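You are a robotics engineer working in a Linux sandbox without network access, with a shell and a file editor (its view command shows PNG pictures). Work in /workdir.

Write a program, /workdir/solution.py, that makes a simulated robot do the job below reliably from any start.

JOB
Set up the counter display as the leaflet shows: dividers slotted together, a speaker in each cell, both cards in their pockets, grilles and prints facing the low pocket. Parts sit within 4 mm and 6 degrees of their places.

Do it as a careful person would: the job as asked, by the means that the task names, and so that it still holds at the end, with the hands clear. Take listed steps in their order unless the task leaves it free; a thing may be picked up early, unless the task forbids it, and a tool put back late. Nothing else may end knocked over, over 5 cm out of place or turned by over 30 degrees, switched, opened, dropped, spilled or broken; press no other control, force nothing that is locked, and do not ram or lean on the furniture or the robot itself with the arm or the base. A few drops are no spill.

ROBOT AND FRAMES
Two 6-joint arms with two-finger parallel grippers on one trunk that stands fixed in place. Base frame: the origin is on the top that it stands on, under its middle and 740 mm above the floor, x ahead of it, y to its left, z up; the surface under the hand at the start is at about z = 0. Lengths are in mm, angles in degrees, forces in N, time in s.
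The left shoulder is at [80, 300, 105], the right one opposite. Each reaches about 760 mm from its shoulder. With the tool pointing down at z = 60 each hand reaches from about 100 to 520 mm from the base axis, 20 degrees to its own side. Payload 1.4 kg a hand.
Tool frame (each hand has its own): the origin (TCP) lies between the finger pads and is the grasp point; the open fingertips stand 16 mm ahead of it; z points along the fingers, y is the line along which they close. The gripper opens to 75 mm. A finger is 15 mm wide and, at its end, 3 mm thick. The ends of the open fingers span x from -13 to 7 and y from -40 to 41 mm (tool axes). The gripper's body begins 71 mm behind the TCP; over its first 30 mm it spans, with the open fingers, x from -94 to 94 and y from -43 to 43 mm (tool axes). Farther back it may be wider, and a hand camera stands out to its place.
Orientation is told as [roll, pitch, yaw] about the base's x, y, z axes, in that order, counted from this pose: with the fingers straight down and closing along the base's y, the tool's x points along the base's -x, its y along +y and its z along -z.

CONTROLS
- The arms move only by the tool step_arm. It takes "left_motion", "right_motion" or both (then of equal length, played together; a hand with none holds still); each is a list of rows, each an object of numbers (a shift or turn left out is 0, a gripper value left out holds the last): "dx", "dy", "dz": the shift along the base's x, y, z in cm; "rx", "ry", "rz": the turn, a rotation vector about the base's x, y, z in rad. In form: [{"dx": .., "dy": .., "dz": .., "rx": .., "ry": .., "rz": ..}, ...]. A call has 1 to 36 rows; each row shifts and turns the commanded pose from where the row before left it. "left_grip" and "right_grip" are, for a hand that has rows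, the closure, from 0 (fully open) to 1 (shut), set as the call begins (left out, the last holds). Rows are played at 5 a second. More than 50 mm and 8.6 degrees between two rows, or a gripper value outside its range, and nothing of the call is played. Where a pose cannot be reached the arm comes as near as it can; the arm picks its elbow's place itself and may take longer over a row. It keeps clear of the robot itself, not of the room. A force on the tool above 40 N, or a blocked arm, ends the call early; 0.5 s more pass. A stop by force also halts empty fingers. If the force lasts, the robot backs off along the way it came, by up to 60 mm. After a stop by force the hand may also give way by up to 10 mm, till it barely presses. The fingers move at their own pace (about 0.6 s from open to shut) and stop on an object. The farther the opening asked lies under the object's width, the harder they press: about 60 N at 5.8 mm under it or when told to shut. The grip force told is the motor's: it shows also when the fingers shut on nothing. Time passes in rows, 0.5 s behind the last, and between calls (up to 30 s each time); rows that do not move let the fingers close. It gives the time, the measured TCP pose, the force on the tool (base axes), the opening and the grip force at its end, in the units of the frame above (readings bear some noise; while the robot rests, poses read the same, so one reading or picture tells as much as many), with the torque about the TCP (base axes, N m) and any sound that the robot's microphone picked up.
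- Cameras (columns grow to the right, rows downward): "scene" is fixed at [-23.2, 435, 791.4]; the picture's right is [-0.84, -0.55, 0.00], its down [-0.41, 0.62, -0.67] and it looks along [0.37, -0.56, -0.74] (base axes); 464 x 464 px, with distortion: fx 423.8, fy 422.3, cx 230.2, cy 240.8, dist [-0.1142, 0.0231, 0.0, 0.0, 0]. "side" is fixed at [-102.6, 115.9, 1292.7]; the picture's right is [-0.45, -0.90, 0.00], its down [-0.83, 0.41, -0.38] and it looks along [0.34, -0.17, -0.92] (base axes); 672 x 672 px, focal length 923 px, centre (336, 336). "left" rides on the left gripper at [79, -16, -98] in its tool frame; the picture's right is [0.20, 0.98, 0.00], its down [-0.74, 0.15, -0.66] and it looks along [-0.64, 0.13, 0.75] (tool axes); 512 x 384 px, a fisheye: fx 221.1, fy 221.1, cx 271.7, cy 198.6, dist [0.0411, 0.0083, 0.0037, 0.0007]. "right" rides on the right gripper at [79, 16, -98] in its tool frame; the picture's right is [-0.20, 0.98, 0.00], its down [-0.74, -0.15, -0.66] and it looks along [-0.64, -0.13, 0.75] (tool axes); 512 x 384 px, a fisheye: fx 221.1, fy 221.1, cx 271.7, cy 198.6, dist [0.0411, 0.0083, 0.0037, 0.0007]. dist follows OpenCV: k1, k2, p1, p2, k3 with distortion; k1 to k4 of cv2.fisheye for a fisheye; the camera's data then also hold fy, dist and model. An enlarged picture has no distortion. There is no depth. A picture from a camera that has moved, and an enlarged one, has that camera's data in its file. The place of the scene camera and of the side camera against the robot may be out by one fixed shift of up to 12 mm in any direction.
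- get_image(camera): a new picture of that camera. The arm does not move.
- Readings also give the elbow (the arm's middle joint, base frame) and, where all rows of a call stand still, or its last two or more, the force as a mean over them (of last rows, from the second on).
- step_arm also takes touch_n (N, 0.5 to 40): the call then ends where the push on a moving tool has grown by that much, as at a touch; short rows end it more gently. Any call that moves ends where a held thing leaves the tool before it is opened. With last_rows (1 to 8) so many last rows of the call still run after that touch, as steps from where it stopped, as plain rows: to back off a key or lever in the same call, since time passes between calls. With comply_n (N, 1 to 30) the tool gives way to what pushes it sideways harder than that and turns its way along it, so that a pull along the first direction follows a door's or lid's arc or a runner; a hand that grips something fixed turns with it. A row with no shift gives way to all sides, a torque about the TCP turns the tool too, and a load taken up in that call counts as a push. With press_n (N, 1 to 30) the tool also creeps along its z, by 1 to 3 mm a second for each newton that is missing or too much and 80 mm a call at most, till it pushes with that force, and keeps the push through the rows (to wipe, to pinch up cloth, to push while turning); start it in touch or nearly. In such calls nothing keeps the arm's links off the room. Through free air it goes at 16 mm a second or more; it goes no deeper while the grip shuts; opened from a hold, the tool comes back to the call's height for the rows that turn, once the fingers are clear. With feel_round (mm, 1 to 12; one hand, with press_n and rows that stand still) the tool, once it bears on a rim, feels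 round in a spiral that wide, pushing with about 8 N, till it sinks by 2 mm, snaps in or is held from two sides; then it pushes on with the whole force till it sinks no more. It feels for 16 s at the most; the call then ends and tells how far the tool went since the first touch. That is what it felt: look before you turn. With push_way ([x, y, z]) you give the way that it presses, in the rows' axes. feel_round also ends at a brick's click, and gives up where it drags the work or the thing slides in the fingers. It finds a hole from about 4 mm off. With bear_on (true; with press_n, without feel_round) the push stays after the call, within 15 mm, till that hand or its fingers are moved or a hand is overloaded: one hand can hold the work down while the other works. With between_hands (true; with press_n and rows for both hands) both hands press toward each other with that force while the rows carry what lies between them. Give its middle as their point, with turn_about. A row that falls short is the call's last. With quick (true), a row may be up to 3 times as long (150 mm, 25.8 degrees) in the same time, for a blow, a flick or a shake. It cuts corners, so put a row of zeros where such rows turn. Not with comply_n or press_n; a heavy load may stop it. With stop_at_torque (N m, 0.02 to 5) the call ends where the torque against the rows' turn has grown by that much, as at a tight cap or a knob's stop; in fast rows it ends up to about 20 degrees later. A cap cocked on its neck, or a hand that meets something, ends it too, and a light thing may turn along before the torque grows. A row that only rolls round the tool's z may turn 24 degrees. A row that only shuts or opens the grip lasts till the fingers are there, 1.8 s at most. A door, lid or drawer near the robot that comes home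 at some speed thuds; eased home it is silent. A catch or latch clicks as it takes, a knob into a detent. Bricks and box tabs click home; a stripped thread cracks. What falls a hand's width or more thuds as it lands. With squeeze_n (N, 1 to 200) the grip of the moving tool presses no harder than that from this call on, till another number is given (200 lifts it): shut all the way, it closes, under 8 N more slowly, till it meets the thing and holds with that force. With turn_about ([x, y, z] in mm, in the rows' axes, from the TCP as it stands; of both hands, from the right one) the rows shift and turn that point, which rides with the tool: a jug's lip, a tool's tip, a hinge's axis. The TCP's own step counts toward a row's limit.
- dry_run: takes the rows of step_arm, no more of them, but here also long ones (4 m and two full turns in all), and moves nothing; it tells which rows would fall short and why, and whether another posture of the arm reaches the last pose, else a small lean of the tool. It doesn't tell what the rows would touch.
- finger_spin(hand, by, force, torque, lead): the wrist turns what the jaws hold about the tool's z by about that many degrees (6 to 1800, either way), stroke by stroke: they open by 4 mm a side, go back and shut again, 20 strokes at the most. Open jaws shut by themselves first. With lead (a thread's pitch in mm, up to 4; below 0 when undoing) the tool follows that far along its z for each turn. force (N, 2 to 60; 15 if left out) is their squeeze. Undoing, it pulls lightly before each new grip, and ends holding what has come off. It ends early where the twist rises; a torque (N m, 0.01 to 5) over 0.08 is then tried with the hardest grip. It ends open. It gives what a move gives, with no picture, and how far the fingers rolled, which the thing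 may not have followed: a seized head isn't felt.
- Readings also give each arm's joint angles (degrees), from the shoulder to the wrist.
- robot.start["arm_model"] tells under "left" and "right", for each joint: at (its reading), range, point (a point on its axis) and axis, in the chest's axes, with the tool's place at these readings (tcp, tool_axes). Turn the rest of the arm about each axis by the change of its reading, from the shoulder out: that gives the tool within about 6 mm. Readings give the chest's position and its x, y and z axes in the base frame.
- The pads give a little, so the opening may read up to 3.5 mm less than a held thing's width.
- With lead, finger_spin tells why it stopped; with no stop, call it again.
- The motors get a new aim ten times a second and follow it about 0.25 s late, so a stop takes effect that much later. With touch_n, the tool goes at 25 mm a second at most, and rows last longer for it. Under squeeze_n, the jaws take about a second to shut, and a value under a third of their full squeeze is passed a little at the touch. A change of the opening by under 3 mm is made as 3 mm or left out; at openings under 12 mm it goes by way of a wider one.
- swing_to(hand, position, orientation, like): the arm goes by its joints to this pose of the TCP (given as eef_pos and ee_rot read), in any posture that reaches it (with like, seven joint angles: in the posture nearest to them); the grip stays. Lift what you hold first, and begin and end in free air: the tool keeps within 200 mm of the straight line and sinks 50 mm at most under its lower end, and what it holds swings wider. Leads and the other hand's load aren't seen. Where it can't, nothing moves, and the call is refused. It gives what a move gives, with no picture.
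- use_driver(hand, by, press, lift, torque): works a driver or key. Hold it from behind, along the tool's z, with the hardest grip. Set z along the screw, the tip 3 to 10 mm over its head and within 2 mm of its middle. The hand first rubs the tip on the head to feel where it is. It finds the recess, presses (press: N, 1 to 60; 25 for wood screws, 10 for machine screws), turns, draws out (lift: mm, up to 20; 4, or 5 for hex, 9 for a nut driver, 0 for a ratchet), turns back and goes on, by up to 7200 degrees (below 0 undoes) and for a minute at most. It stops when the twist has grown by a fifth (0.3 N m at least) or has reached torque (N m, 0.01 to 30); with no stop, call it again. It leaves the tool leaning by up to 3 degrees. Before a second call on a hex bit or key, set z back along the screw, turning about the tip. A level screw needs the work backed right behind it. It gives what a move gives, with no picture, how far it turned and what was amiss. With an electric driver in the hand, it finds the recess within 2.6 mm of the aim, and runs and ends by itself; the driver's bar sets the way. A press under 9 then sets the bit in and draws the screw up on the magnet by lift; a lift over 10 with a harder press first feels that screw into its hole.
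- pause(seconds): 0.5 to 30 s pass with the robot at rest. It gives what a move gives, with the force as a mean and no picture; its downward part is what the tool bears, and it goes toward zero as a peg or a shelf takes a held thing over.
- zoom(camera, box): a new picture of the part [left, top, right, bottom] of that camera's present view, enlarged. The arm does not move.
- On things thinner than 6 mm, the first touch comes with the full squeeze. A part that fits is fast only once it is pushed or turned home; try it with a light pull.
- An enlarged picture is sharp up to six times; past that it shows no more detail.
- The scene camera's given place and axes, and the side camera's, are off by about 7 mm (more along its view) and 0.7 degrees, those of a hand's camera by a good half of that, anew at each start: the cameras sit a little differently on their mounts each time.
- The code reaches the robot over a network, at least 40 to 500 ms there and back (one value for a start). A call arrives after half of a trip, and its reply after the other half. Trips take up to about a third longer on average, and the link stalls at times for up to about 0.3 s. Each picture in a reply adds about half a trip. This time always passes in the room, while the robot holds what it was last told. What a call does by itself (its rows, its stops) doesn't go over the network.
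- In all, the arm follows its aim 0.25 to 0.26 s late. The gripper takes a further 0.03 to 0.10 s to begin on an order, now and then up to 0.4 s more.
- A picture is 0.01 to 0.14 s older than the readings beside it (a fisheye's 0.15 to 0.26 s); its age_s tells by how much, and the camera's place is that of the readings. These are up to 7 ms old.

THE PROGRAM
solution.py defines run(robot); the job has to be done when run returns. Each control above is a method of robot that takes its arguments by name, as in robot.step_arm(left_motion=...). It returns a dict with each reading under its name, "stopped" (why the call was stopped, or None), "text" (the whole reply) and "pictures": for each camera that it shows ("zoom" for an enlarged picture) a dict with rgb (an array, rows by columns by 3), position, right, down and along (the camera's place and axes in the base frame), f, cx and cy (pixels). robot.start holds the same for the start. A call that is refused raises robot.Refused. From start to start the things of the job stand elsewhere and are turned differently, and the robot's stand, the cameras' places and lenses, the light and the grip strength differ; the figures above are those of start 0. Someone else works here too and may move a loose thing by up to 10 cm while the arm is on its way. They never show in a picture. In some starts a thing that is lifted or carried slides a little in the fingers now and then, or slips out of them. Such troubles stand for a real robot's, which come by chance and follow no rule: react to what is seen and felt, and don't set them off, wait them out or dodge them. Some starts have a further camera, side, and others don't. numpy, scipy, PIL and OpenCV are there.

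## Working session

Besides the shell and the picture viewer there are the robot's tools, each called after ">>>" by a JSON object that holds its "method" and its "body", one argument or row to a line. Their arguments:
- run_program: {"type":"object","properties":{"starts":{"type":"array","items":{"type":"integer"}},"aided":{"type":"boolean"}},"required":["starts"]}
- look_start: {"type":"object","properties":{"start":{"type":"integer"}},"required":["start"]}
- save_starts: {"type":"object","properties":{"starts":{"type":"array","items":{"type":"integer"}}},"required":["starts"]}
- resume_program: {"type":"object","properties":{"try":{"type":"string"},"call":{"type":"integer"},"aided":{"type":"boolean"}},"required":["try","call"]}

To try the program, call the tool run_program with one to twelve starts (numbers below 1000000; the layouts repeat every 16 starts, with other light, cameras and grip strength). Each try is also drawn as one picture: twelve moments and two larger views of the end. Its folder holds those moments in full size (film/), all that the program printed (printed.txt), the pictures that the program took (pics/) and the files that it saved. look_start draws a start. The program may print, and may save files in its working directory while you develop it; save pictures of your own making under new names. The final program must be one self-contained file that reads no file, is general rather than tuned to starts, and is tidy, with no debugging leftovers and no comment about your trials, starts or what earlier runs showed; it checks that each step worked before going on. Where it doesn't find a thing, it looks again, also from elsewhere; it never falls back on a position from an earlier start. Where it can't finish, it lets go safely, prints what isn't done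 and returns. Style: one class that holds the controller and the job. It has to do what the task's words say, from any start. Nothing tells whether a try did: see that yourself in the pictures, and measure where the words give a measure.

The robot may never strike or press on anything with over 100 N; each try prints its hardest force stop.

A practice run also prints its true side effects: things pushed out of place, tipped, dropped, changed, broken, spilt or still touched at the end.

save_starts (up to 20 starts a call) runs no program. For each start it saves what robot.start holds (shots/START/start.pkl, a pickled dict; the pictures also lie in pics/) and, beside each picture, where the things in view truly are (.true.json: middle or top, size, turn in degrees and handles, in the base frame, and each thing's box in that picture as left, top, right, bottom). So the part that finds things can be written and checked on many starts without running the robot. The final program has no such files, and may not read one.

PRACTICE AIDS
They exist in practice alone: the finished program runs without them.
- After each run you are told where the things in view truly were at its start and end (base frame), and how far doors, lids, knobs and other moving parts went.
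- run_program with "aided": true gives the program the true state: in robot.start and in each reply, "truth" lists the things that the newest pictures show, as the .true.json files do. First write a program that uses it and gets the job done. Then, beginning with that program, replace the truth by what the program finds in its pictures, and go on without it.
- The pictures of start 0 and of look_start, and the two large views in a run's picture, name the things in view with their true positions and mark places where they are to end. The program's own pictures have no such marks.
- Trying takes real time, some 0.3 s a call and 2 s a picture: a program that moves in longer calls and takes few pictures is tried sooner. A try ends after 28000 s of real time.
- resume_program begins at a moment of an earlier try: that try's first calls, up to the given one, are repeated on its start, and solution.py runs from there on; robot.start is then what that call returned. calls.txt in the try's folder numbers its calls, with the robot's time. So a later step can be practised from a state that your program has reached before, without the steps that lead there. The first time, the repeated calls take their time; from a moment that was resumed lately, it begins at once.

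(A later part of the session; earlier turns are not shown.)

>>> {"method": "run_program", "body": {
  "starts": [1]
}}

```text
start 1: the program ran to its end; ended at 245 s after 68 calls; force stops 0; side effects: none; picture: runs/012_start1/film.png
truly, at the start (base frame, mm): blue display tray middle [247.0, -152.0, 21.0], turned 168.0 degrees; long divider middle [365.0, -356.0, 21.0], turned -180.0 degrees; short divider middle [436.0, -292.0, 21.0], turned -180.0 degrees; short divider middle [294.0, -292.0, 21.0], turned -180.0 degrees; small red speaker middle [446.0, -208.0, 34.0], turned -95.0 degrees; small red speaker middle [191.0, 97.0, 34.0], turned 48.0 degrees; small yellow speaker middle [452.0, 4.0, 34.0], turned 25.0 degrees; small yellow speaker middle [237.0, -3.0, 34.0], turned -59.0 degrees; small blue speaker middle [329.0, 33.0, 34.0], turned -101.0 degrees; small blue speaker middle [344.0, 171.0, 34.0], turned -167.0 degrees; header card middle [365.0, -388.0, 74.0], turned -180.0 degrees; price card middle [300.0, -324.0, 24.0], turned -180.0 degrees; circuit board middle [375.0, -495.0, 22.0], turned -93.0 degrees; battery pack middle [245.0, -500.0, 8.0], turned -86.0 degrees; white battery clip middle [305.0, -535.0, 7.0], turned -90.0 degrees; leaflet middle [630.0, -130.0, 133.0], turned -90.0 degrees
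truly, at the end (base frame, mm): blue display tray middle [247.0, -152.0, 21.0], turned 168.0 degrees; long divider middle [365.0, -356.0, 21.0], turned -180.0 degrees; short divider middle [436.0, -292.0, 21.0], turned -180.0 degrees; short divider middle [294.0, -292.0, 21.0], turned -180.0 degrees; small red speaker middle [446.0, -208.0, 34.0], turned -95.0 degrees; small red speaker middle [191.0, 97.0, 34.0], turned 48.0 degrees; small yellow speaker middle [452.0, 4.0, 34.0], turned 25.0 degrees; small yellow speaker middle [237.0, -3.0, 34.0], turned -59.0 degrees; small blue speaker middle [329.0, 33.0, 34.0], turned -101.0 degrees; small blue speaker middle [344.0, 171.0, 34.0], turned -167.0 degrees; header card middle [365.0, -388.0, 74.0], turned -180.0 degrees; price card middle [300.0, -324.0, 24.0], turned -180.0 degrees; red wireless module middle [305.0, -468.0, 5.0], turned -90.0 degrees; battery pack middle [245.0, -500.0, 8.0], turned -86.0 degrees; white battery clip middle [305.0, -535.0, 7.0], turned -90.0 degrees; circuit board middle [375.0, -495.0, 22.0], turned -93.0 degrees
Traceback (most recent call last):
  File "solution.py", line 1400, in run
    try: j.build()
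         ~~~~~~~^^
  File "solution.py", line 1336, in build
    self.advance(places)
    ~~~~~~~~~~~~^^^^^^^^
  File "solution.py", line 1322, in advance
    return self.slide_header()
           ~~~~~~~~~~~~~~~~~^^
  File "solution.py", line 1265, in slide_header
    raise RuntimeError('there is no room to slide the header card')
RuntimeError: there is no room to slide the header card
```

```bash
cd /workdir; cat runs/012_start1/log.txt | cut -c1-200 | tail -n +14 | head -120
```

```text
#14 look left leffin:94.9/140 !tra:94.9/342 +tra:91.9,27.7,95.9 !rac:61.7,61.7/153 !lea:54.9/104 ?lea:58.9,59.9,56.9,60.9,57.9,57.9,44.9,67.9,58.9 red1:96.9/157 yel1:94.5/162 !blu1:26.1/213 +yel2:53.5
#15 l to [306. 342. 232.] miss [ 0.03 -1.97 -2.52 -0.23  0.33  0.48] F [-1. -1. -1.] 
#16 look left leffin:100.9/140 !lea:44.9/34 1.4s
#17 l to [267. 373. 243.] miss [-0.09 -2.57  2.73  0.17 -0.47 -0.13] F [ 3. -1.  2.] 
#18 r to [ 84. -51. 232.] miss [ 2.15 -0.41 -2.64 -0.24  0.7  -0.09] F [0. 0. 2.] 
#19 look right rigfin:99.9/138 !tra:21.8/334 ?tra:52.9,54.7,58.9,51.9,64.9,64.9,31.9 !red1:15.1/273 +red1:92.7 !yel1:6.1/224 +yel1:93.5 !yel2:9.0/111 blu1:11.1,86.7/166(116) 3.5s
#20 r to [ 269. -375.  241.] miss [2.46 0.58 0.65 0.03 0.3  0.12] F [1. 1. 2.] 
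#21 l to [ 85.  52. 236.] miss [ 3.58  1.21  0.98  0.02  0.26 -0.13] F [ 0.  4. -6.] 
#22 look left leffin:98.9/121 tra:87.9,87.9/727 rac:74.8,76.9/224 hea:92.8/250(16) pri:100.7/97(18) lon:90.9,90.9/99 sho1:55.8,76.8/29 !lea:74.8/54 ?lea:47.9,63.9,71.9,54.9,56.9,58.9,40.0,38.0,20.0 !r
#23 look scene !rac:61.7/112 !yel2:94.4/155 2.6s
#24 look side !tra:92.9/338 +tra:69.9,99.9,19.5 rac:61.9,94.9/559(13) hea:99.7/573 pri:100.9/34 lon:99.9/126 yel2:94.4/197 2.1s
#25 l to [266. 378. 240.] miss [-0.9   2.53 -0.31  0.22  0.27 -0.04] F [-1. -2. -1.] 
#26 r to [232. -54. 188.] miss [-0.68 -0.21 -1.64 -0.01 -0.14 -0.02] F [ 1. -1.  1.] 
#27 look right rigfin:91.9/138 !tra:12.6,16.8/385 +tra:96.9 !lea:80.9/46 !red1:14.1,14.1/257 +red1:95.6 !yel1:9.1,9.1/258 +yel1:94.6 !yel2:11.1/222 blu1:97.7/237 3.8s
#28 r to [ 343. -199.  189.] miss [ 0.91 -2.17 -0.84 -0.01  0.05  0.03] F [-0.  0.  1.] 
#29 look right rigfin:81.9/131 tra:98.9/426 !rac:25.8/310 !lea:99.8/75 ?lea:50.9,56.9,54.9,47.9,51.9,54.9,30.9 !yel2:12.2/135 blu1:88.9,91.9/60 3.0s
#30 r to [ 351. -376.  192.] miss [ 0.92  1.06  2.06 -0.2   0.2   0.21] F [0. 0. 2.] 
#31 look right rigfin:96.9/138 !rac:42.9/275 !lea:97.8/58 +lea:65.9,93.9,62.9,66.9,68.9,34.9 2.3s
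#32 r to [ 265. -373.  239.] miss [-1.19  1.81 -0.6  -0.07 -0.38 -0.18] F [ 1.  0. -2.] 
#33 l to [208.  39. 189.] miss [-2.17 -0.61 -1.53 -0.03  0.1  -0.02] F [1. 0. 1.] 
#34 look left leffin:92.9/117 !tra:28.6,47.6/740 +tra:65.9,66.9,65.9,83.9,83.9,83.9 !rac:64.7,68.8/171 !lea:44.6/64 ?lea:48.9,82.8,80.8,22.9,35.9 !red1:7.2,8.2/165 +red1:87.7 !yel1:15.3,16.3/170 +yel1
#35 l to [332. 177. 196.] miss [ 0.09  3.76  5.45 -0.25 -0.33  0.14] F [ 1. -1.  0.] 
#36 look left leffin:90.9/130 tra:85.9,85.9/406(15) rac:73.8,65.8/127 hea:98.8/298 pri:100.5/154(15) lon:98.9/129 sho1:82.9,82.9/38 !lea:50.9/44 ?lea:84.8,87.9 red1:99.9/86 yel1:96.6/159 yel2:89.6,90.
#37 l to [355. 351. 188.] miss [-0.62 -0.61 -2.03 -0.43  0.44  0.37] F [ 1. -0.  1.] 
#38 look left leffin:100.9/140 !lea:54.9/24 yel2:95.9/64(20) 1.6s
#39 l to [267. 376. 240.] miss [ 0.37 -0.08  0.5   0.33 -0.24 -0.08] F [ 2. -1.  2.] 
#40 r to [ 85.  -3. 188.] miss [-1.17 -1.42 -1.5  -0.14 -0.25  0.03] F [-0.  1.  2.] 
#41 look right rigfin:98.9/126 !red1:8.0,15.1/284 +red1:94.7 !yel1:10.1,14.1/280 +yel1:96.6 blu1:95.8/216 2.2s
#42 r to [ 270. -373.  240.] miss [ 3.86  2.37 -0.65  0.31 -0.18 -0.31] F [-2.  2. -3.] 
#43 l to [ 88.  -0. 187.] miss [ 2.24 -1.33 -2.74  0.62 -0.   -0.44] F [-0. -2.  2.] 
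#44 look left leffin:96.9/127 tra:87.9,87.9/912 rac:81.9,81.9/186 hea:98.8/429 pri:94.5/171 lon:88.9,89.9/161 sho1:88.9,91.9/33 !red1:14.5,16.5/43 !yel1:11.3,8.2/228 +yel1:93.6 !blu1:14.7,10.7/59 4.0s
#45 look scene !tra:90.9/223 !rac:67.7/148 +rac:84.7,83.7,83.7,38.2,38.2,40.7,83.7,84.7,84.7 hea:98.7/242 pri:93.9/59 lon:97.9/115 sho1:100.9/30 !red1:0.3/48 yel2:94.4/164 3.6s
#46 look side tra:91.9/354 rac:92.9/548 hea:99.7/573 pri:100.9/34 lon:98.9/223 yel1:100.9/57 yel2:94.4/200 !blu1:15.1,13.0/163 2.2s
#47 l to [265. 375. 240.] miss [-1.67  0.3  -0.9  -0.    0.15  0.18] F [ 1. -1.  1.] 
#48 r to [ 173. -137.  206.] miss [-2.38 -0.83  6.14  0.09 -0.51 -0.07] F [2. 0. 3.] 
#49 look right rigfin:96.9/138 !tra:15.7,15.8/835 +tra:98.9,66.9,65.9,65.9 !rac:36.8/516 !lea:71.8/68 red1:85.8,85.8/285 !yel1:5.1,4.1/202 +yel1:96.6 !yel2:19.2/102 blu1:90.8,87.8/178 4.6s
#50 r to [ 246. -233.  201.] miss [-2.49 -1.02  0.77  0.01 -0.25  0.08] F [1. 0. 2.] 
#51 look right rigfin:73.9/128 tra:99.9/618 !rac:35.8,45.8/551 !lea:79.8/85 ?lea:27.9,32.9,77.9,77.9,75.9 !yel2:11.1/202 blu1:100.9/24 3.4s
#52 r to [ 255. -352.  196.] miss [ 1.87 -0.5  -4.47  0.33  0.43 -0.04] F [-0.  0.  1.] 
#53 look right rigfin:90.9/133 tra:100.9/57 !rac:31.8,31.8/487 !lea:100.9/38 ?lea:32.9,73.9,72.9,72.9 ?blu2:59.1,61.1,60.1,32.4,62.1,61.1,61.1 3.2s
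#54 r to [ 266. -376.  240.] miss [-0.66 -1.02  0.18 -0.14  0.06 -0.06] F [-2.  0. -4.] 
#55 l to [160. 125. 199.] miss [ 0.12 -1.63 -0.85  0.39 -0.14 -0.05] F [-0.  1.  1.] 
#56 look left leffin:100.9/133 !tra:37.6,45.7/745 +tra:87.9,66.9,66.9,67.9 rac:91.9/168 hea:97.8/377 pri:99.5/165(14) lon:95.9/150 sho1:88.9,85.9/34 !lea:42.7/69 !red1:10.2,13.2/219 +red1:84.6,84.6,84
#57 l to [241. 217. 203.] miss [-0.27  1.1   2.82 -0.09 -0.48 -0.02] F [2. 2. 2.] 
#58 look left leffin:99.9/140 tra:88.9,88.9/257(16) !rac:13.9,45.9/23 !lea:43.8/72 ?lea:69.9,57.8,72.8,39.9,37.9,36.9 red1:95.7/140 yel1:80.6,80.6/272 yel2:89.6,90.6/176 !blu1:26.1,15.1/250 ?red2:24.7
#59 l to [259. 332. 198.] miss [ 2.37 -1.92 -1.88 -0.37  0.22  0.58] F [ 0. -1.  2.] 
#60 look left leffin:99.9/140 1.0s
#61 l to [268. 376. 242.] miss [ 0.73  0.97  2.1   0.11  0.05 -0.18] F [-2. -1. -4.] 
#62 r to [ 78. -99. 200.] miss [ 0.5   2.15  0.09  0.61 -0.06 -0.01] F [1. 1. 3.] 
#63 look right rigfin:89.9/130 !tra:11.7,39.7/892 +tra:83.9,83.9,83.9,59.9,59.9,59.9 !lea:57.7/49 !red1:9.1,4.1/236 +red1:90.7 !yel1:1.1,11.2/147 +yel1:96.6 !yel2:6.1/82 blu1:85.7,86.7/125 ?red2:73.8,
#64 r to [ 269. -378.  238.] miss [ 1.68 -2.84 -2.03 -0.21  0.62 -0.2 ] F [0. 0. 3.] 
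#65 l to [ 74. 102. 204.] miss [-2.94  1.45  4.06 -0.5   0.02 -0.21] F [2. 0. 3.] 
#66 look left leffin:91.9/138 !tra:22.6,53.8/739 ?tra:77.8,78.8,78.8,64.8,63.8,63.8 !rac:57.9,61.9/264 !lea:39.8/36 !red1:20.1,22.1/260 +red1:97.6 !yel1:18.3,10.3/142 +yel1:42.1,39.6,45.3,88.4,41.3,40
#67 look scene tra:75.7,75.7/51(40) rac:62.7,73.9/152(43) hea:91.8/441(35) lon:99.9/142(30) sho1:100.9/20 yel2:95.4/171 1.2s
#68 look side !tra:35.6,43.6/320 +tra:90.9,90.9 rac:95.9/539 hea:99.7/438 pri:100.9/34 lon:98.9/222 yel1:100.5/89 yel2:95.4/196 !blu1:18.1,25.1/94 2.7s
plan long divider None 0.6s
Traceback (most recent call last):
  File "solution.py", line 1400, in run
    try: j.build()
         ~~~~~~~^^
  File "solution.py", line 1336, in build
    self.advance(places)
    ~~~~~~~~~~~~^^^^^^^^
  File "solution.py", line 1322, in advance
    return self.slide_header()
           ~~~~~~~~~~~~~~~~~^^
  File "solution.py", line 1265, in slide_header
    raise RuntimeError('there is no room to slide the header card')
RuntimeError: there is no room to slide the header card

end: calls 68 clock 236.4 real 249 zero [ 6.21 -0.2   0.24  2.22 -0.68 -0.33] [-0.16  0.79 -0.72  0.54 -1.76  0.85]
```

```bash
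cd /workdir; grep look runs/012_start1/log.txt | head -4 | cut -c1-330;  python3 dev/rp.py 012_start1 3 600 4 6 8 2>&1 | grep Err
```

```text
#5 look right rigfin:99.9/140 +tra:91.9,45.9,91.9,50.8,49.8,58.9 +lea:38.9,23.9,83.8,82.8,82.8,32.9 +red1:86.6,86.6,86.6 +yel1:94.5 ?blu1:46.6,44.7,55.7 ?blu2:46.6,44.7,55.7 5.5s
#7 look right rigfin:90.9/138 tra:99.9/591 !lea:69.9/105 ?lea:43.9,65.9,60.9,50.9,52.9,51.9,40.9,31.8 yel1:98.9/94 +rac:67.7,67.7,68.7,96.7 hea:98.8/670 pri:99.9/293 lon:99.9/319 sho1:98.9/121 sho2:100.9/120 +blu1:89.7,35.2,30.2 4.0s
#9 look right rigfin:98.9/138 tra:96.9/154 rac:85.9,85.9/457 hea:98.8/879 pri:100.9/242 lon:94.9/321 sho1:99.9/128 sho2:100.9/87 !lea:87.9/39 +lea:61.9,99.9,28.9,45.9,54.9,79.9 2.7s
#12 look left leffin:87.9/119 !tra:44.7/749 +tra:65.9,64.9,65.9,85.9,85.9,85.9,17.6 !rac:54.6/114 +rac:81.8,81.8,81.8,28.5 hea:98.8/244 pri:100.5/102 lon:88.9,85.9/136(36) !sho1:64.7,64.7/22 !lea:47.8/98 ?lea:52.9,55.9,58.9,51.8,45.9,47.9,60.9,60.9,60.9 !red1:14.2/198 +red1:95.7 !yel1:19.2/140 +yel1:90.4 !blu1:32.2/219 ?red2:25.
KeyError: 4
```

View /workdir/v/a.png

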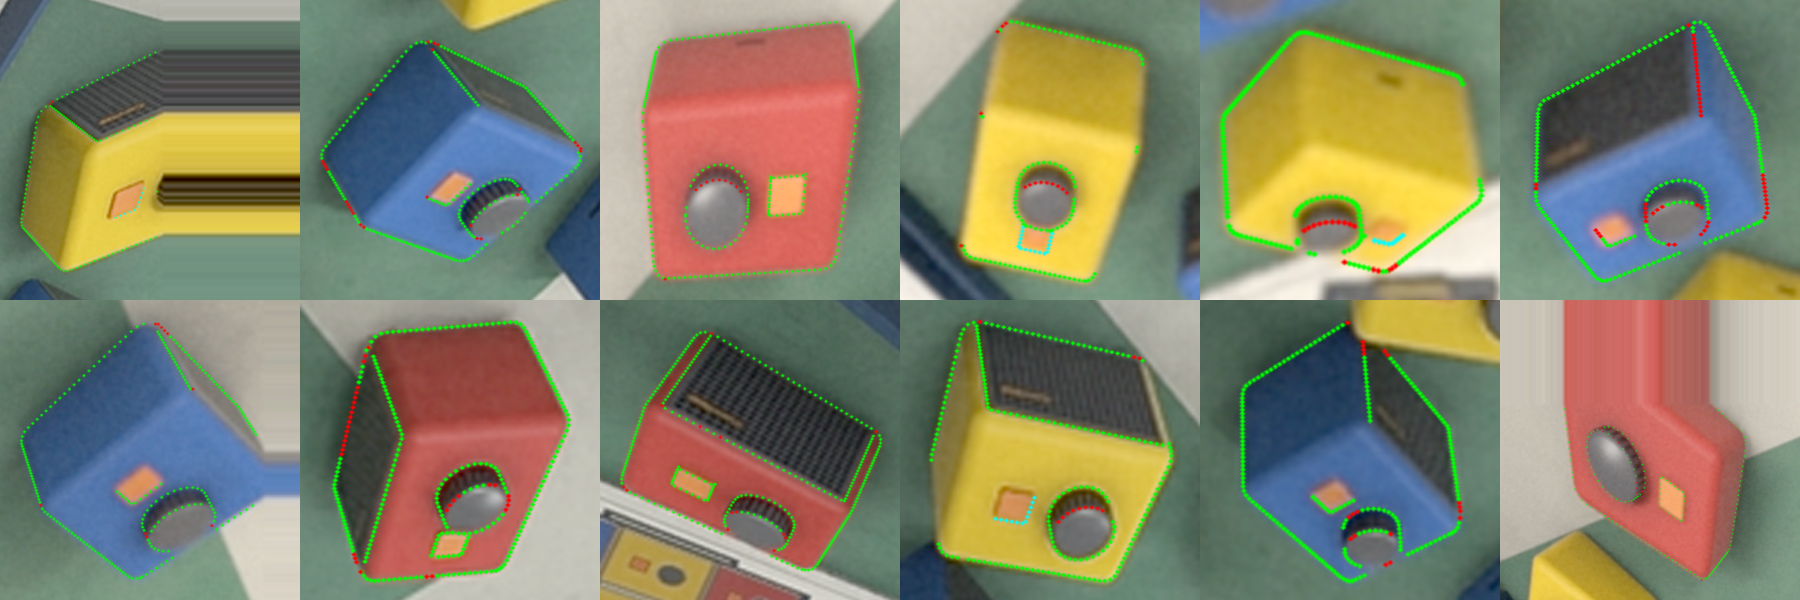

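```bash
cd /workdir && ls && wc -l src/*.py dev/*.py
```

```text
dev
pics
runs
shots
solution.py
src
start0
tools
v
   146 src/a_geom.py
   227 src/b_shapes.py
   202 src/c_vision.py
    92 src/d_parts.py
   208 src/e_filter.py
   117 src/f_motion.py
   152 src/g_plan.py
   196 src/h_job.py
    11 dev/an1.py
    16 dev/an2.py
    23 dev/an3.py
    11 dev/an4.py
     6 dev/an5.py
     5 dev/an6.py
    12 dev/an7.py
    41 dev/base.py
    25 dev/bundle.py
    39 dev/exp1.py
    47 dev/fit0.py
    44 dev/geo_finger.py
    32 dev/geo_rack.py
     9 dev/geo_rack2.py
    16 dev/geo_spk.py
    45 dev/geo_tray.py
    15 dev/geo_tray2.py
    25 dev/lib.py
     4 dev/make.py
    30 dev/rp.py
    24 dev/run1.py
    40 dev/run2.py
    19 dev/run3.py
    19 dev/run4.py
    32 dev/run5.py
    34 dev/t1.py
    23 dev/t2.py
    11 dev/t3.py
    75 dev/vis.py
    65 dev/wrap.py
  2138 total
```

```bash
cd /workdir && cat src/a_geom.py src/b_shapes.py
```

```text
"""Sets up the counter display: dividers, speakers and cards go into the tray as the leaflet shows.

The arms' readings are degrees off, and the slots leave half a millimetre a side. So every move is
steered by the cameras: solid models are fitted to the edges in their pictures, and one Kalman
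filter keeps the arms' errors and the places of all things. A planner picks grasps that serve both
ends of a move and, where there is none, adds a stop on the table or a pass from hand to hand.

Lengths are in mm and angles in degrees. A pose is a 4 x 4 matrix; most helpers also take stacks.
"""
import functools
import itertools
from types import SimpleNamespace as Rec

import cv2
import numpy as np
from scipy.ndimage import gaussian_filter1d
from scipy.sparse.csgraph import dijkstra
from scipy.spatial import ConvexHull
from scipy.spatial.distance import cdist
from scipy.spatial.transform import Rotation

norm = np.linalg.norm


# ---------------------------------------------------------------- poses

EYE = np.eye(4)


def shift(x=0., y=0., z=0.):
    T = np.tile(EYE, np.broadcast(x, y, z).shape + (1, 1))
    T[..., 0, 3], T[..., 1, 3], T[..., 2, 3] = x, y, z
    return T


def turn(axis, angle):
    i, j = {'x': (1, 2), 'y': (2, 0), 'z': (0, 1)}[axis]
    T = np.tile(EYE, np.shape(angle) + (1, 1))
    T[..., i, i] = T[..., j, j] = np.cos(np.radians(angle))
    T[..., j, i] = np.sin(np.radians(angle))
    T[..., i, j] = -T[..., j, i]
    return T


def frame(x, y, z, origin):
    T = shift(*origin)
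    T[:3, :3] = Rotation.from_matrix(np.column_stack([x, y, z])).as_matrix()
    return T


inv = np.linalg.inv


def apply(T, points):
    points = np.asarray(points, float)
    if points.ndim == 1:
        return T[..., :3, :3] @ points + T[..., :3, 3]
    return points @ np.swapaxes(T[..., :3, :3], -1, -2) + T[..., None, :3, 3]


def twist(v):
    """The pose of a shift v[:3] and a rotation vector v[3:]."""
    v = np.array(v, float)
    T = shift(v[..., 0], v[..., 1], v[..., 2])
    T[..., :3, :3] = Rotation.from_rotvec(v[..., 3:], degrees=True).as_matrix()
    return T


def untwist(T):
    return np.concatenate([T[..., :3, 3], Rotation.from_matrix(T[..., :3, :3]).as_rotvec(degrees=True)], -1)


def adjoint(T):
    """Takes a small twist from a frame to the one that it stands in."""
    A = np.zeros((6, 6))
    A[:3, :3] = A[3:, 3:] = T[:3, :3]
    A[:3, 3:] = np.radians(np.cross(T[:3, 3], T[:3, :3].T).T)
    return A


def between(A, B, count):
    """Poses on the straight way from A to B, without A."""
    return A @ twist(np.linspace(0, untwist(inv(A) @ B), count + 1)[1:])


def angle_between(A, B):
    return np.degrees(np.arccos(np.clip(((A[..., :3, :3] * B[..., :3, :3]).sum((-1, -2)) - 1) / 2, -1, 1)))


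# ---------------------------------------------------------------- the arms

SIDE = {'right': 1, 'left': -1}
OTHER = {'left': 'right', 'right': 'left'}
DOWN = np.diag([-1., 1., -1., 1.])
JOINT_MIN = np.array([-148, -88, 2, -88, 15, -118.])
JOINT_MAX = np.array([173, 118, 175, 88, 165, 118.])


def links(hand, q):
    """The frames of the six links and of the tool."""
    s, q = SIDE[hand], np.moveaxis(q, -1, 0)
    steps = (shift(60, -300 * s, 105) @ turn('z', s * q[0]), shift(20) @ turn('y', q[1]),
             shift(z=264) @ turn('y', q[2] - 90), shift(245, 0, 60) @ turn('y', q[3] - 90),
             shift(z=-74) @ turn('x', s * (90 - q[4])), turn('z', -s * q[5]), shift(-44, 0, -166.25) @ DOWN)
    return list(itertools.accumulate(steps, np.matmul))


def fk(hand, q):
    return links(hand, q)[-1]


def ik(hand, T):
    """The joint angles for a tool pose; not numbers where it is too far."""
    s = SIDE[hand]
    x, y, z = np.moveaxis(apply(T, (-44, 0, -166.25)) - (60, -300 * s, 105), -1, 0)
    swing = np.degrees(np.arctan2(y, x))
    M = turn('z', -swing) @ T @ DOWN
    pitch, roll = np.arctan2(M[..., 0, 2], M[..., 2, 2]), -np.arcsin(np.clip(M[..., 1, 2], -1, 1))
    spin = np.arctan2(M[..., 1, 0], M[..., 1, 1])
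    r, z = np.hypot(x, y) - 20 + 74 * np.sin(pitch), z + 74 * np.cos(pitch)
    d, upper, fore = np.hypot(r, z), 264., np.hypot(245, 60)
    with np.errstate(invalid='ignore'):
        shoulder = np.arctan2(r, z) - np.arccos((upper ** 2 + d ** 2 - fore ** 2) / (2 * upper * d))
        elbow = np.pi - np.arccos((upper ** 2 + fore ** 2 - d ** 2) / (2 * upper * fore)) + np.arctan2(60, 245)
    angles = (s * np.radians(swing), shoulder, elbow, pitch - shoulder - elbow + np.pi, np.pi / 2 - s * roll, -s * spin)
    return np.degrees(np.stack(angles, -1))


def joint_room(q):
    """Degrees left to the nearest joint stop, or to the stretched elbow."""
    room = np.minimum(np.minimum(q - JOINT_MIN, JOINT_MAX - q).min(-1), (q[..., 2] - 22) / 2)
    return np.nan_to_num(room, nan=-99)


def read_pose(reply, hand):
    T = shift(*reply[hand + '_eef_pos'])
    T[:3, :3] = Rotation.from_euler('xyz', reply[hand + '_ee_rot'], degrees=True).as_matrix()
    return T @ DOWN


def looking(hand, bearing, reach, height, tilt, spin=0):
    """A tool pose about the arm's own base; bearing counts towards the other arm, tilt outwards."""
    s = SIDE[hand]
    return shift(60, -300 * s) @ turn('z', s * bearing) @ shift(reach, 0, height) @ turn('y', -tilt) @ turn('z', s * spin) @ DOWN


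# ---------------------------------------------------------------- solid models

def solid(points, paint):
    """A convex solid with its planes, edges and triangles."""
    points = np.array(points, float)
    hull = ConvexHull(points)
    normals = hull.equations[:, :3]
    edges = [(*points[np.delete(hull.simplices[i], k)], normals[i], normals[j])
             for i, row in enumerate(hull.neighbors) for k, j in enumerate(row)
             if i < j and normals[i] @ normals[j] < .9995]
    planes = np.unique(hull.equations.round(5), axis=0)
    return Rec(points=points, paint=paint, normals=planes[:, :3], offsets=-planes[:, 3], edges=edges,
               triangles=points[hull.simplices], facing=normals, lo=points.min(0), hi=points.max(0))


def box(x, y, z, paint):
    return solid(list(itertools.product(x, y, z)), paint)


def rounded(x, y, z, radius, paint):
    a, b = np.radians(np.meshgrid([0, 30, 60, 90], [0, 30, 60, 90])).reshape(2, -1)
    octant = np.unique(np.round([np.cos(a) * np.cos(b), np.sin(a) * np.cos(b), np.sin(b)], 6).T, axis=0)
    corners = zip(itertools.product(x, y, z), itertools.product((-1, 1), repeat=3))
    return solid(np.vstack([np.array(c) + (octant - 1) * radius * s for c, s in corners]), paint)


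def buried(solids, points):
    return np.any([(points @ s.normals.T <= s.offsets).all(1) for s in solids], 0)


def spots_on(solids, paint, count=40):
    """Points strewn over the open faces of one paint, with their normals."""
    rng = np.random.default_rng(0)
    triangles, facing = (np.vstack([getattr(s, k) for s in solids if s.paint == paint]) for k in ('triangles', 'facing'))
    area = norm(np.cross(triangles[:, 1] - triangles[:, 0], triangles[:, 2] - triangles[:, 0]), axis=1)
    i = rng.choice(len(area), 20 * count, p=area / area.sum())
    points = np.einsum('nk,nki->ni', rng.dirichlet([1, 1, 1], len(i)), triangles[i])
    free = ~np.any([buried(solids, points + d * facing[i]) for d in (.05, 3, 6)], 0)
    return points[free][:count], facing[i][free][:count]


def shape(solids, step=2.5, blocks=None):
    """Solids that move as one, with points along their edges and boxes to keep clear of.

    The first solid's paint is the one to look out for.
    """
    rows = []
    for part in solids:
        for a, b, n1, n2 in part.edges:
            length = norm(b - a)
            count = int(length / step + .6)
            rows += [(a + (b - a) * (k + .5) / count, (b - a) / length, n1, n2) for k in range(count)]
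    points, along, n1, n2 = np.array(rows).transpose(1, 0, 2)
    one, two = (buried(solids, points + .04 * (n1 - n2) * s) for s in (1, -1))
    i = ~(one & two)
    blocks = np.array(blocks or [(s.lo, s.hi) for s in solids], float)
    paints = list(dict.fromkeys(s.paint for s in solids))
    return Rec(solids=solids, points=points[i], along=along[i], n1=n1[i], n2=n2[i], seam=(one != two)[i],
               spots={p: spots_on(solids, p, 80 if p == paints[0] else 30) for p in paints},
               blocks=blocks, lo=blocks[:, 0].min(0), hi=blocks[:, 1].max(0))


def cast(bodies, rays, up):
    """Distance and shaded paint of what unit rays from the origin hit; bodies are (shape, pose)."""
    near, colour = np.full(len(rays), np.inf), np.full((len(rays), 3), np.nan)
    for model, T in bodies:
        origin, local = inv(T)[:3, 3], rays @ T[:3, :3]
        for part in model.solids:
            middle, radius = (part.lo + part.hi) / 2 - origin, norm(part.hi - part.lo) / 2
            i = np.flatnonzero(local @ middle > (np.sqrt(middle @ middle - radius ** 2) if norm(middle) > radius else -np.inf))
            if len(i):
                slope = part.normals @ local[i].T + 1e-12
                t = (part.offsets - part.normals @ origin)[:, None] / slope
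                enters = np.where(slope < 0, t, -np.inf)
                enter = enters.max(0)
                hit = (enter < np.where(slope > 0, t, np.inf).min(0)) & (enter > 0) & (enter < near[i])
                light = .52 + .48 * np.maximum(part.normals[enters[:, hit].argmax(0)] @ (up @ T[:3, :3]), 0)
                near[i[hit]], colour[i[hit]] = enter[hit], light[:, None] * part.paint
    return near, colour


def distance_to(model, points):
    """Signed distance of points to the model's blocks."""
    gap = np.maximum(model.blocks[:, 0] - points[..., None, :], points[..., None, :] - model.blocks[:, 1])
    return (norm(np.maximum(gap, 0), axis=-1) + np.minimum(gap.max(-1), 0)).min(-1)


# ---------------------------------------------------------------- the things of the job

NAVY, WHITE, GREY, SLATE, BLACK = (36, 54, 80), (205, 203, 194), (80, 79, 75), (62, 64, 66), (52, 55, 57)
BROWN, ORANGE, GOLD, AMBER = (175, 135, 90), (215, 92, 14), (175, 145, 35), (215, 115, 45)
PAINTS = {'red': (175, 45, 38), 'yellow': (205, 160, 20), 'blue': (40, 80, 160)}
UNKNOWN = (np.nan,) * 3
FLOOR = 4.


def tray_shape():
    """Its front, with the low pocket, is at -y. So are the grilles and the prints of the other things."""
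    parts = [box((-113.5, 113.5), (-61.1, -58.1), (4, 30), NAVY), box((-113.5, 113.5), (58.1, 61.1), (4, 42), NAVY),
             box((-113.5, 113.5), (-61.1, 61.1), (0, 4), WHITE)]
    for s in (-1, 1):
        parts.append(box((s * 110.6, s * 113.5), (-58.1, 58.1), (4, 30), NAVY))
        parts += [box((s * 106.15, s * 110.6), (t * 2.1, t * 58.1), (4, 30), NAVY) for t in (-1, 1)]
    for t, half, top in ((1, 101.7, 42), (-1, 46.7, 18)):
        parts.append(box((-half - 3, half + 3), (t * 65.25, t * 68.25), (0, top), NAVY))
        parts.append(box((-half, half), (t * 61.1, t * 65.25), (0, 4), NAVY))
        parts += [box((s * half, s * (half + 3)), (t * 61.1, t * 65.25), (0, top), NAVY) for s in (-1, 1)]
    return shape(parts)


def divider_shape(half, slots, upwards, paint):
    """A strip with slots through half of its height; their mouths are chamfered."""
    outlines = [[(-half, 0), (half, 0), (-half, 15), (half, 15)]]
    for a, b in zip((-half,) + slots, slots + (half,)):
        outlines.append([(x + s * (abs(x) < half) * d, z) for x, s in ((a, 1), (b, -1)) for d, z in ((1.9, 15), (1.9, 26), (3.8, 30))])
    return shape([solid([(x, y, z if upwards else 30 - z) for x, z in o for y in (-1.5, 1.5)], paint) for o in outlines],
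                 2., [((-half, -1.5, 0), (half, 1.5, 30))])


def card_shape(half, bands):
    """A white card, printed on its front in bands of (bottom, top, paint)."""
    top = max(b[1] for b in bands)
    prints = [box((-half, half), (-1.5, -1.4), (lo, hi), paint) for lo, hi, paint in bands]
    return shape(prints + [box((-half, half), (-1.4, 1.5), (0, top), WHITE)], 2., [((-half, -1.5, 0), (half, 1.5, top))])


def speaker_shape(paint):
    knob = [(-9.25 + 10.2 * np.cos(a), 10.2 * np.sin(a), z) for a in np.radians(np.arange(0, 360, 22.5)) for z in (56.9, 67)]
    return shape([rounded((-33, 33), (-26, 27), (2.1, 56.9), 4.6, paint), solid(knob, SLATE),
                  box((7.9, 18.9), (-5, 5.9), (56.9, 58.6), AMBER), box((-29, 29), (-27, -26), (6.85, 52.9), BLACK)],
                 2., [((-33, -27, 0), (33, 27, 56.9)), ((-19.5, -10.2, 56.9), (19, 10.2, 67))])


def rack_shape():
    parts = [box((-131.8, 131.8), (-60, 60), (0, 6), SLATE)]
    for y, top in ((-48, 17.7), (-16, 17.7), (16, 17.7), (48, 39.6)):
        parts += [box((x - 7.8, x + 7.8), (y + s * 1.95, y + s * 7.8), (6, top), SLATE) for x in (-95, -35, 35, 95) for s in (-1, 1)]
    return shape(parts, 3.)


def leaflet_shape():
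    """Only the edges of its foot stand out from the wall. Its block also covers the leaflets to its right."""
    patches = [box((x, x + 38), (-.1, 0), (15, 78), PAINTS[c]) for x, c in ((80, 'yellow'), (42, 'red'), (118, 'blue'))]
    model = shape(patches + [box((-210, 210), (0, .5), (0, 301), WHITE)], 4., [((-215, -3, -100), (900, 200, 310))])
    low = (model.points[:, 2] < 1) | (model.points[:, 1] < -.05)
    vars(model).update({key: getattr(model, key)[low] for key in ('points', 'along', 'n1', 'n2', 'seam')})
    return model


def joined(bodies):
    return shape([solid(apply(T, s.points), s.paint) for model, T in bodies for s in model.solids], 3.)


# ---------------------------------------------------------------- the robot's own shape

TIP = 14.5
FINGER = np.array([(TIP, -6.5, 5.2, 0, 3), (-13.4, -30.5, 6.1, .9, 7.6), (-47.1, -59.7, 5.7, 2.9, 22.3), (-62, -94, 5.7, 4, 26)])
PALM = shape([box((-96, 8), (-66, 66), (-90, -54), UNKNOWN), box((-94, -10), (-34, 34), (-200, -90), UNKNOWN)], 50.,
             [((-96, -46, -90), (8, 46, -58)), ((-94, -34, -200), (-10, 34, -90)), ((-10, -32, -128), (102, 32, -88))])
LIMBS = {1: shape([box((-40, 40), (-45, 45), (-40, 300), UNKNOWN)], 50.),
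         2: shape([box((-40, 280), (-42, 42), (-30, 100), UNKNOWN)], 50.),
         3: shape([box((-35, 102), (-42, 42), (-110, 35), UNKNOWN)], 50.)}
TRUNK = shape([box((-60, 60), (-60, 60), (0, 45), UNKNOWN), box((-45, 40), (-40, 40), (0, 700), UNKNOWN)]
              + [box((15, 108), (y - w, y + w), (0, top), UNKNOWN) for y in (-300, 300) for w, top in ((100, 20), (52, 145))], 50.)


@functools.cache
def fingers_shape(opening):
    """FINGER lists sections across a finger: z, its back and front in x, its inner and outer face in y."""
    parts = []
    for s in (-1, 1):
        rings = [[(x, s * (opening / 2 + y), z) for x in (back, front) for y in (inner, outer)]
                 for z, back, front, inner, outer in FINGER]
        parts += [solid(a + b, GREY) for a, b in zip(rings, rings[1:])]
    return shape(parts, 2.)


@functools.cache
def finger_balls(opening):
    """Balls (x, y, z, radius) that fill the fingers, in the tool frame."""
    balls = []
    for z, count in ((13, 3), (9, 3), (5, 4), (0, 4), (-6, 4), (-13, 5), (-22, 5), (-33, 4), (-45, 4), (-56, 5)):
        back, front, inner, outer = (np.interp(-z, -FINGER[:, 0], FINGER[:, k]) for k in range(1, 5))
        r = (outer - inner) / 2
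        balls += [(x, s * (opening / 2 + inner + r), z, r + max(0, -z) / 15)
                  for x in np.linspace(back + r, front - r, count) for s in (-1, 1)]
    return np.array(balls)


def palm_balls(hand):
    """Balls around the gripper's body and its camera, with room to spare."""
    plate = [(x, y, -75, 19) for x in (-84, -57, -30, -4) for y in (-33, -11, 11, 33)]
    camera = [(85, 16 * SIDE[hand], -106, 24)] + [(x, x / 5 * SIDE[hand], -122 + x / 6, 13) for x in (5, 25, 45)]
    return np.array(plate + camera + [(-44, 0, z, 38) for z in (-105, -135, -165)] + [(-80, 0, -100, 24)], float)


LIMB_BALLS = {1: np.array([(0, 0, z, 45) for z in (150, 210, 264)], float),
              2: np.array([(x, 0, 60, 42) for x in (50, 100, 150, 200, 245)], float),
              3: np.array([(45, 0, -30, 42), (70, 0, -74, 44)], float)}


def room(hand, q, opening, bodies, load=None, floor=0):
    """How far the fingers and the rest of an arm stay from the bodies, at each set of joint angles.

    `load` holds balls in the tool frame; they count with the rest.
    """
    frames, fingers = links(hand, q), finger_balls(round(opening))
    carried = np.vstack([fingers, palm_balls(hand)] + ([] if load is None else [load]))
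    groups = [(frames[-1], carried)] + [(frames[k], balls) for k, balls in LIMB_BALLS.items()]
    centres = np.concatenate([apply(F, balls[:, :3]) for F, balls in groups], 1)
    distance = centres[..., 2] - floor
    own = distance[:, :len(carried)]
    np.minimum(own, distance_to(LIMBS[1], apply(inv(frames[1]), centres[:, :len(carried)])), out=own)
    for model, T in bodies:
        local = apply(inv(T), centres.reshape(-1, 3)).reshape(centres.shape)
        near = ((local > model.lo - 75) & (local < model.hi + 75)).all(-1)
        distance[near] = np.minimum(distance[near], distance_to(model, local[near]))
    distance -= np.concatenate([balls[:, 3] for _, balls in groups])
    return distance[:, :len(fingers)].min(1), distance[:, len(fingers):].min(1)


def standoff(T):
    """Tool poses from which empty fingers come to T: backed off along the fingers, and above the speakers."""
    T = T @ shift(z=-45)
    return shift(z=np.maximum(100 - apply(T, (0, 0, TIP))[..., 2], 0)) @ T
```

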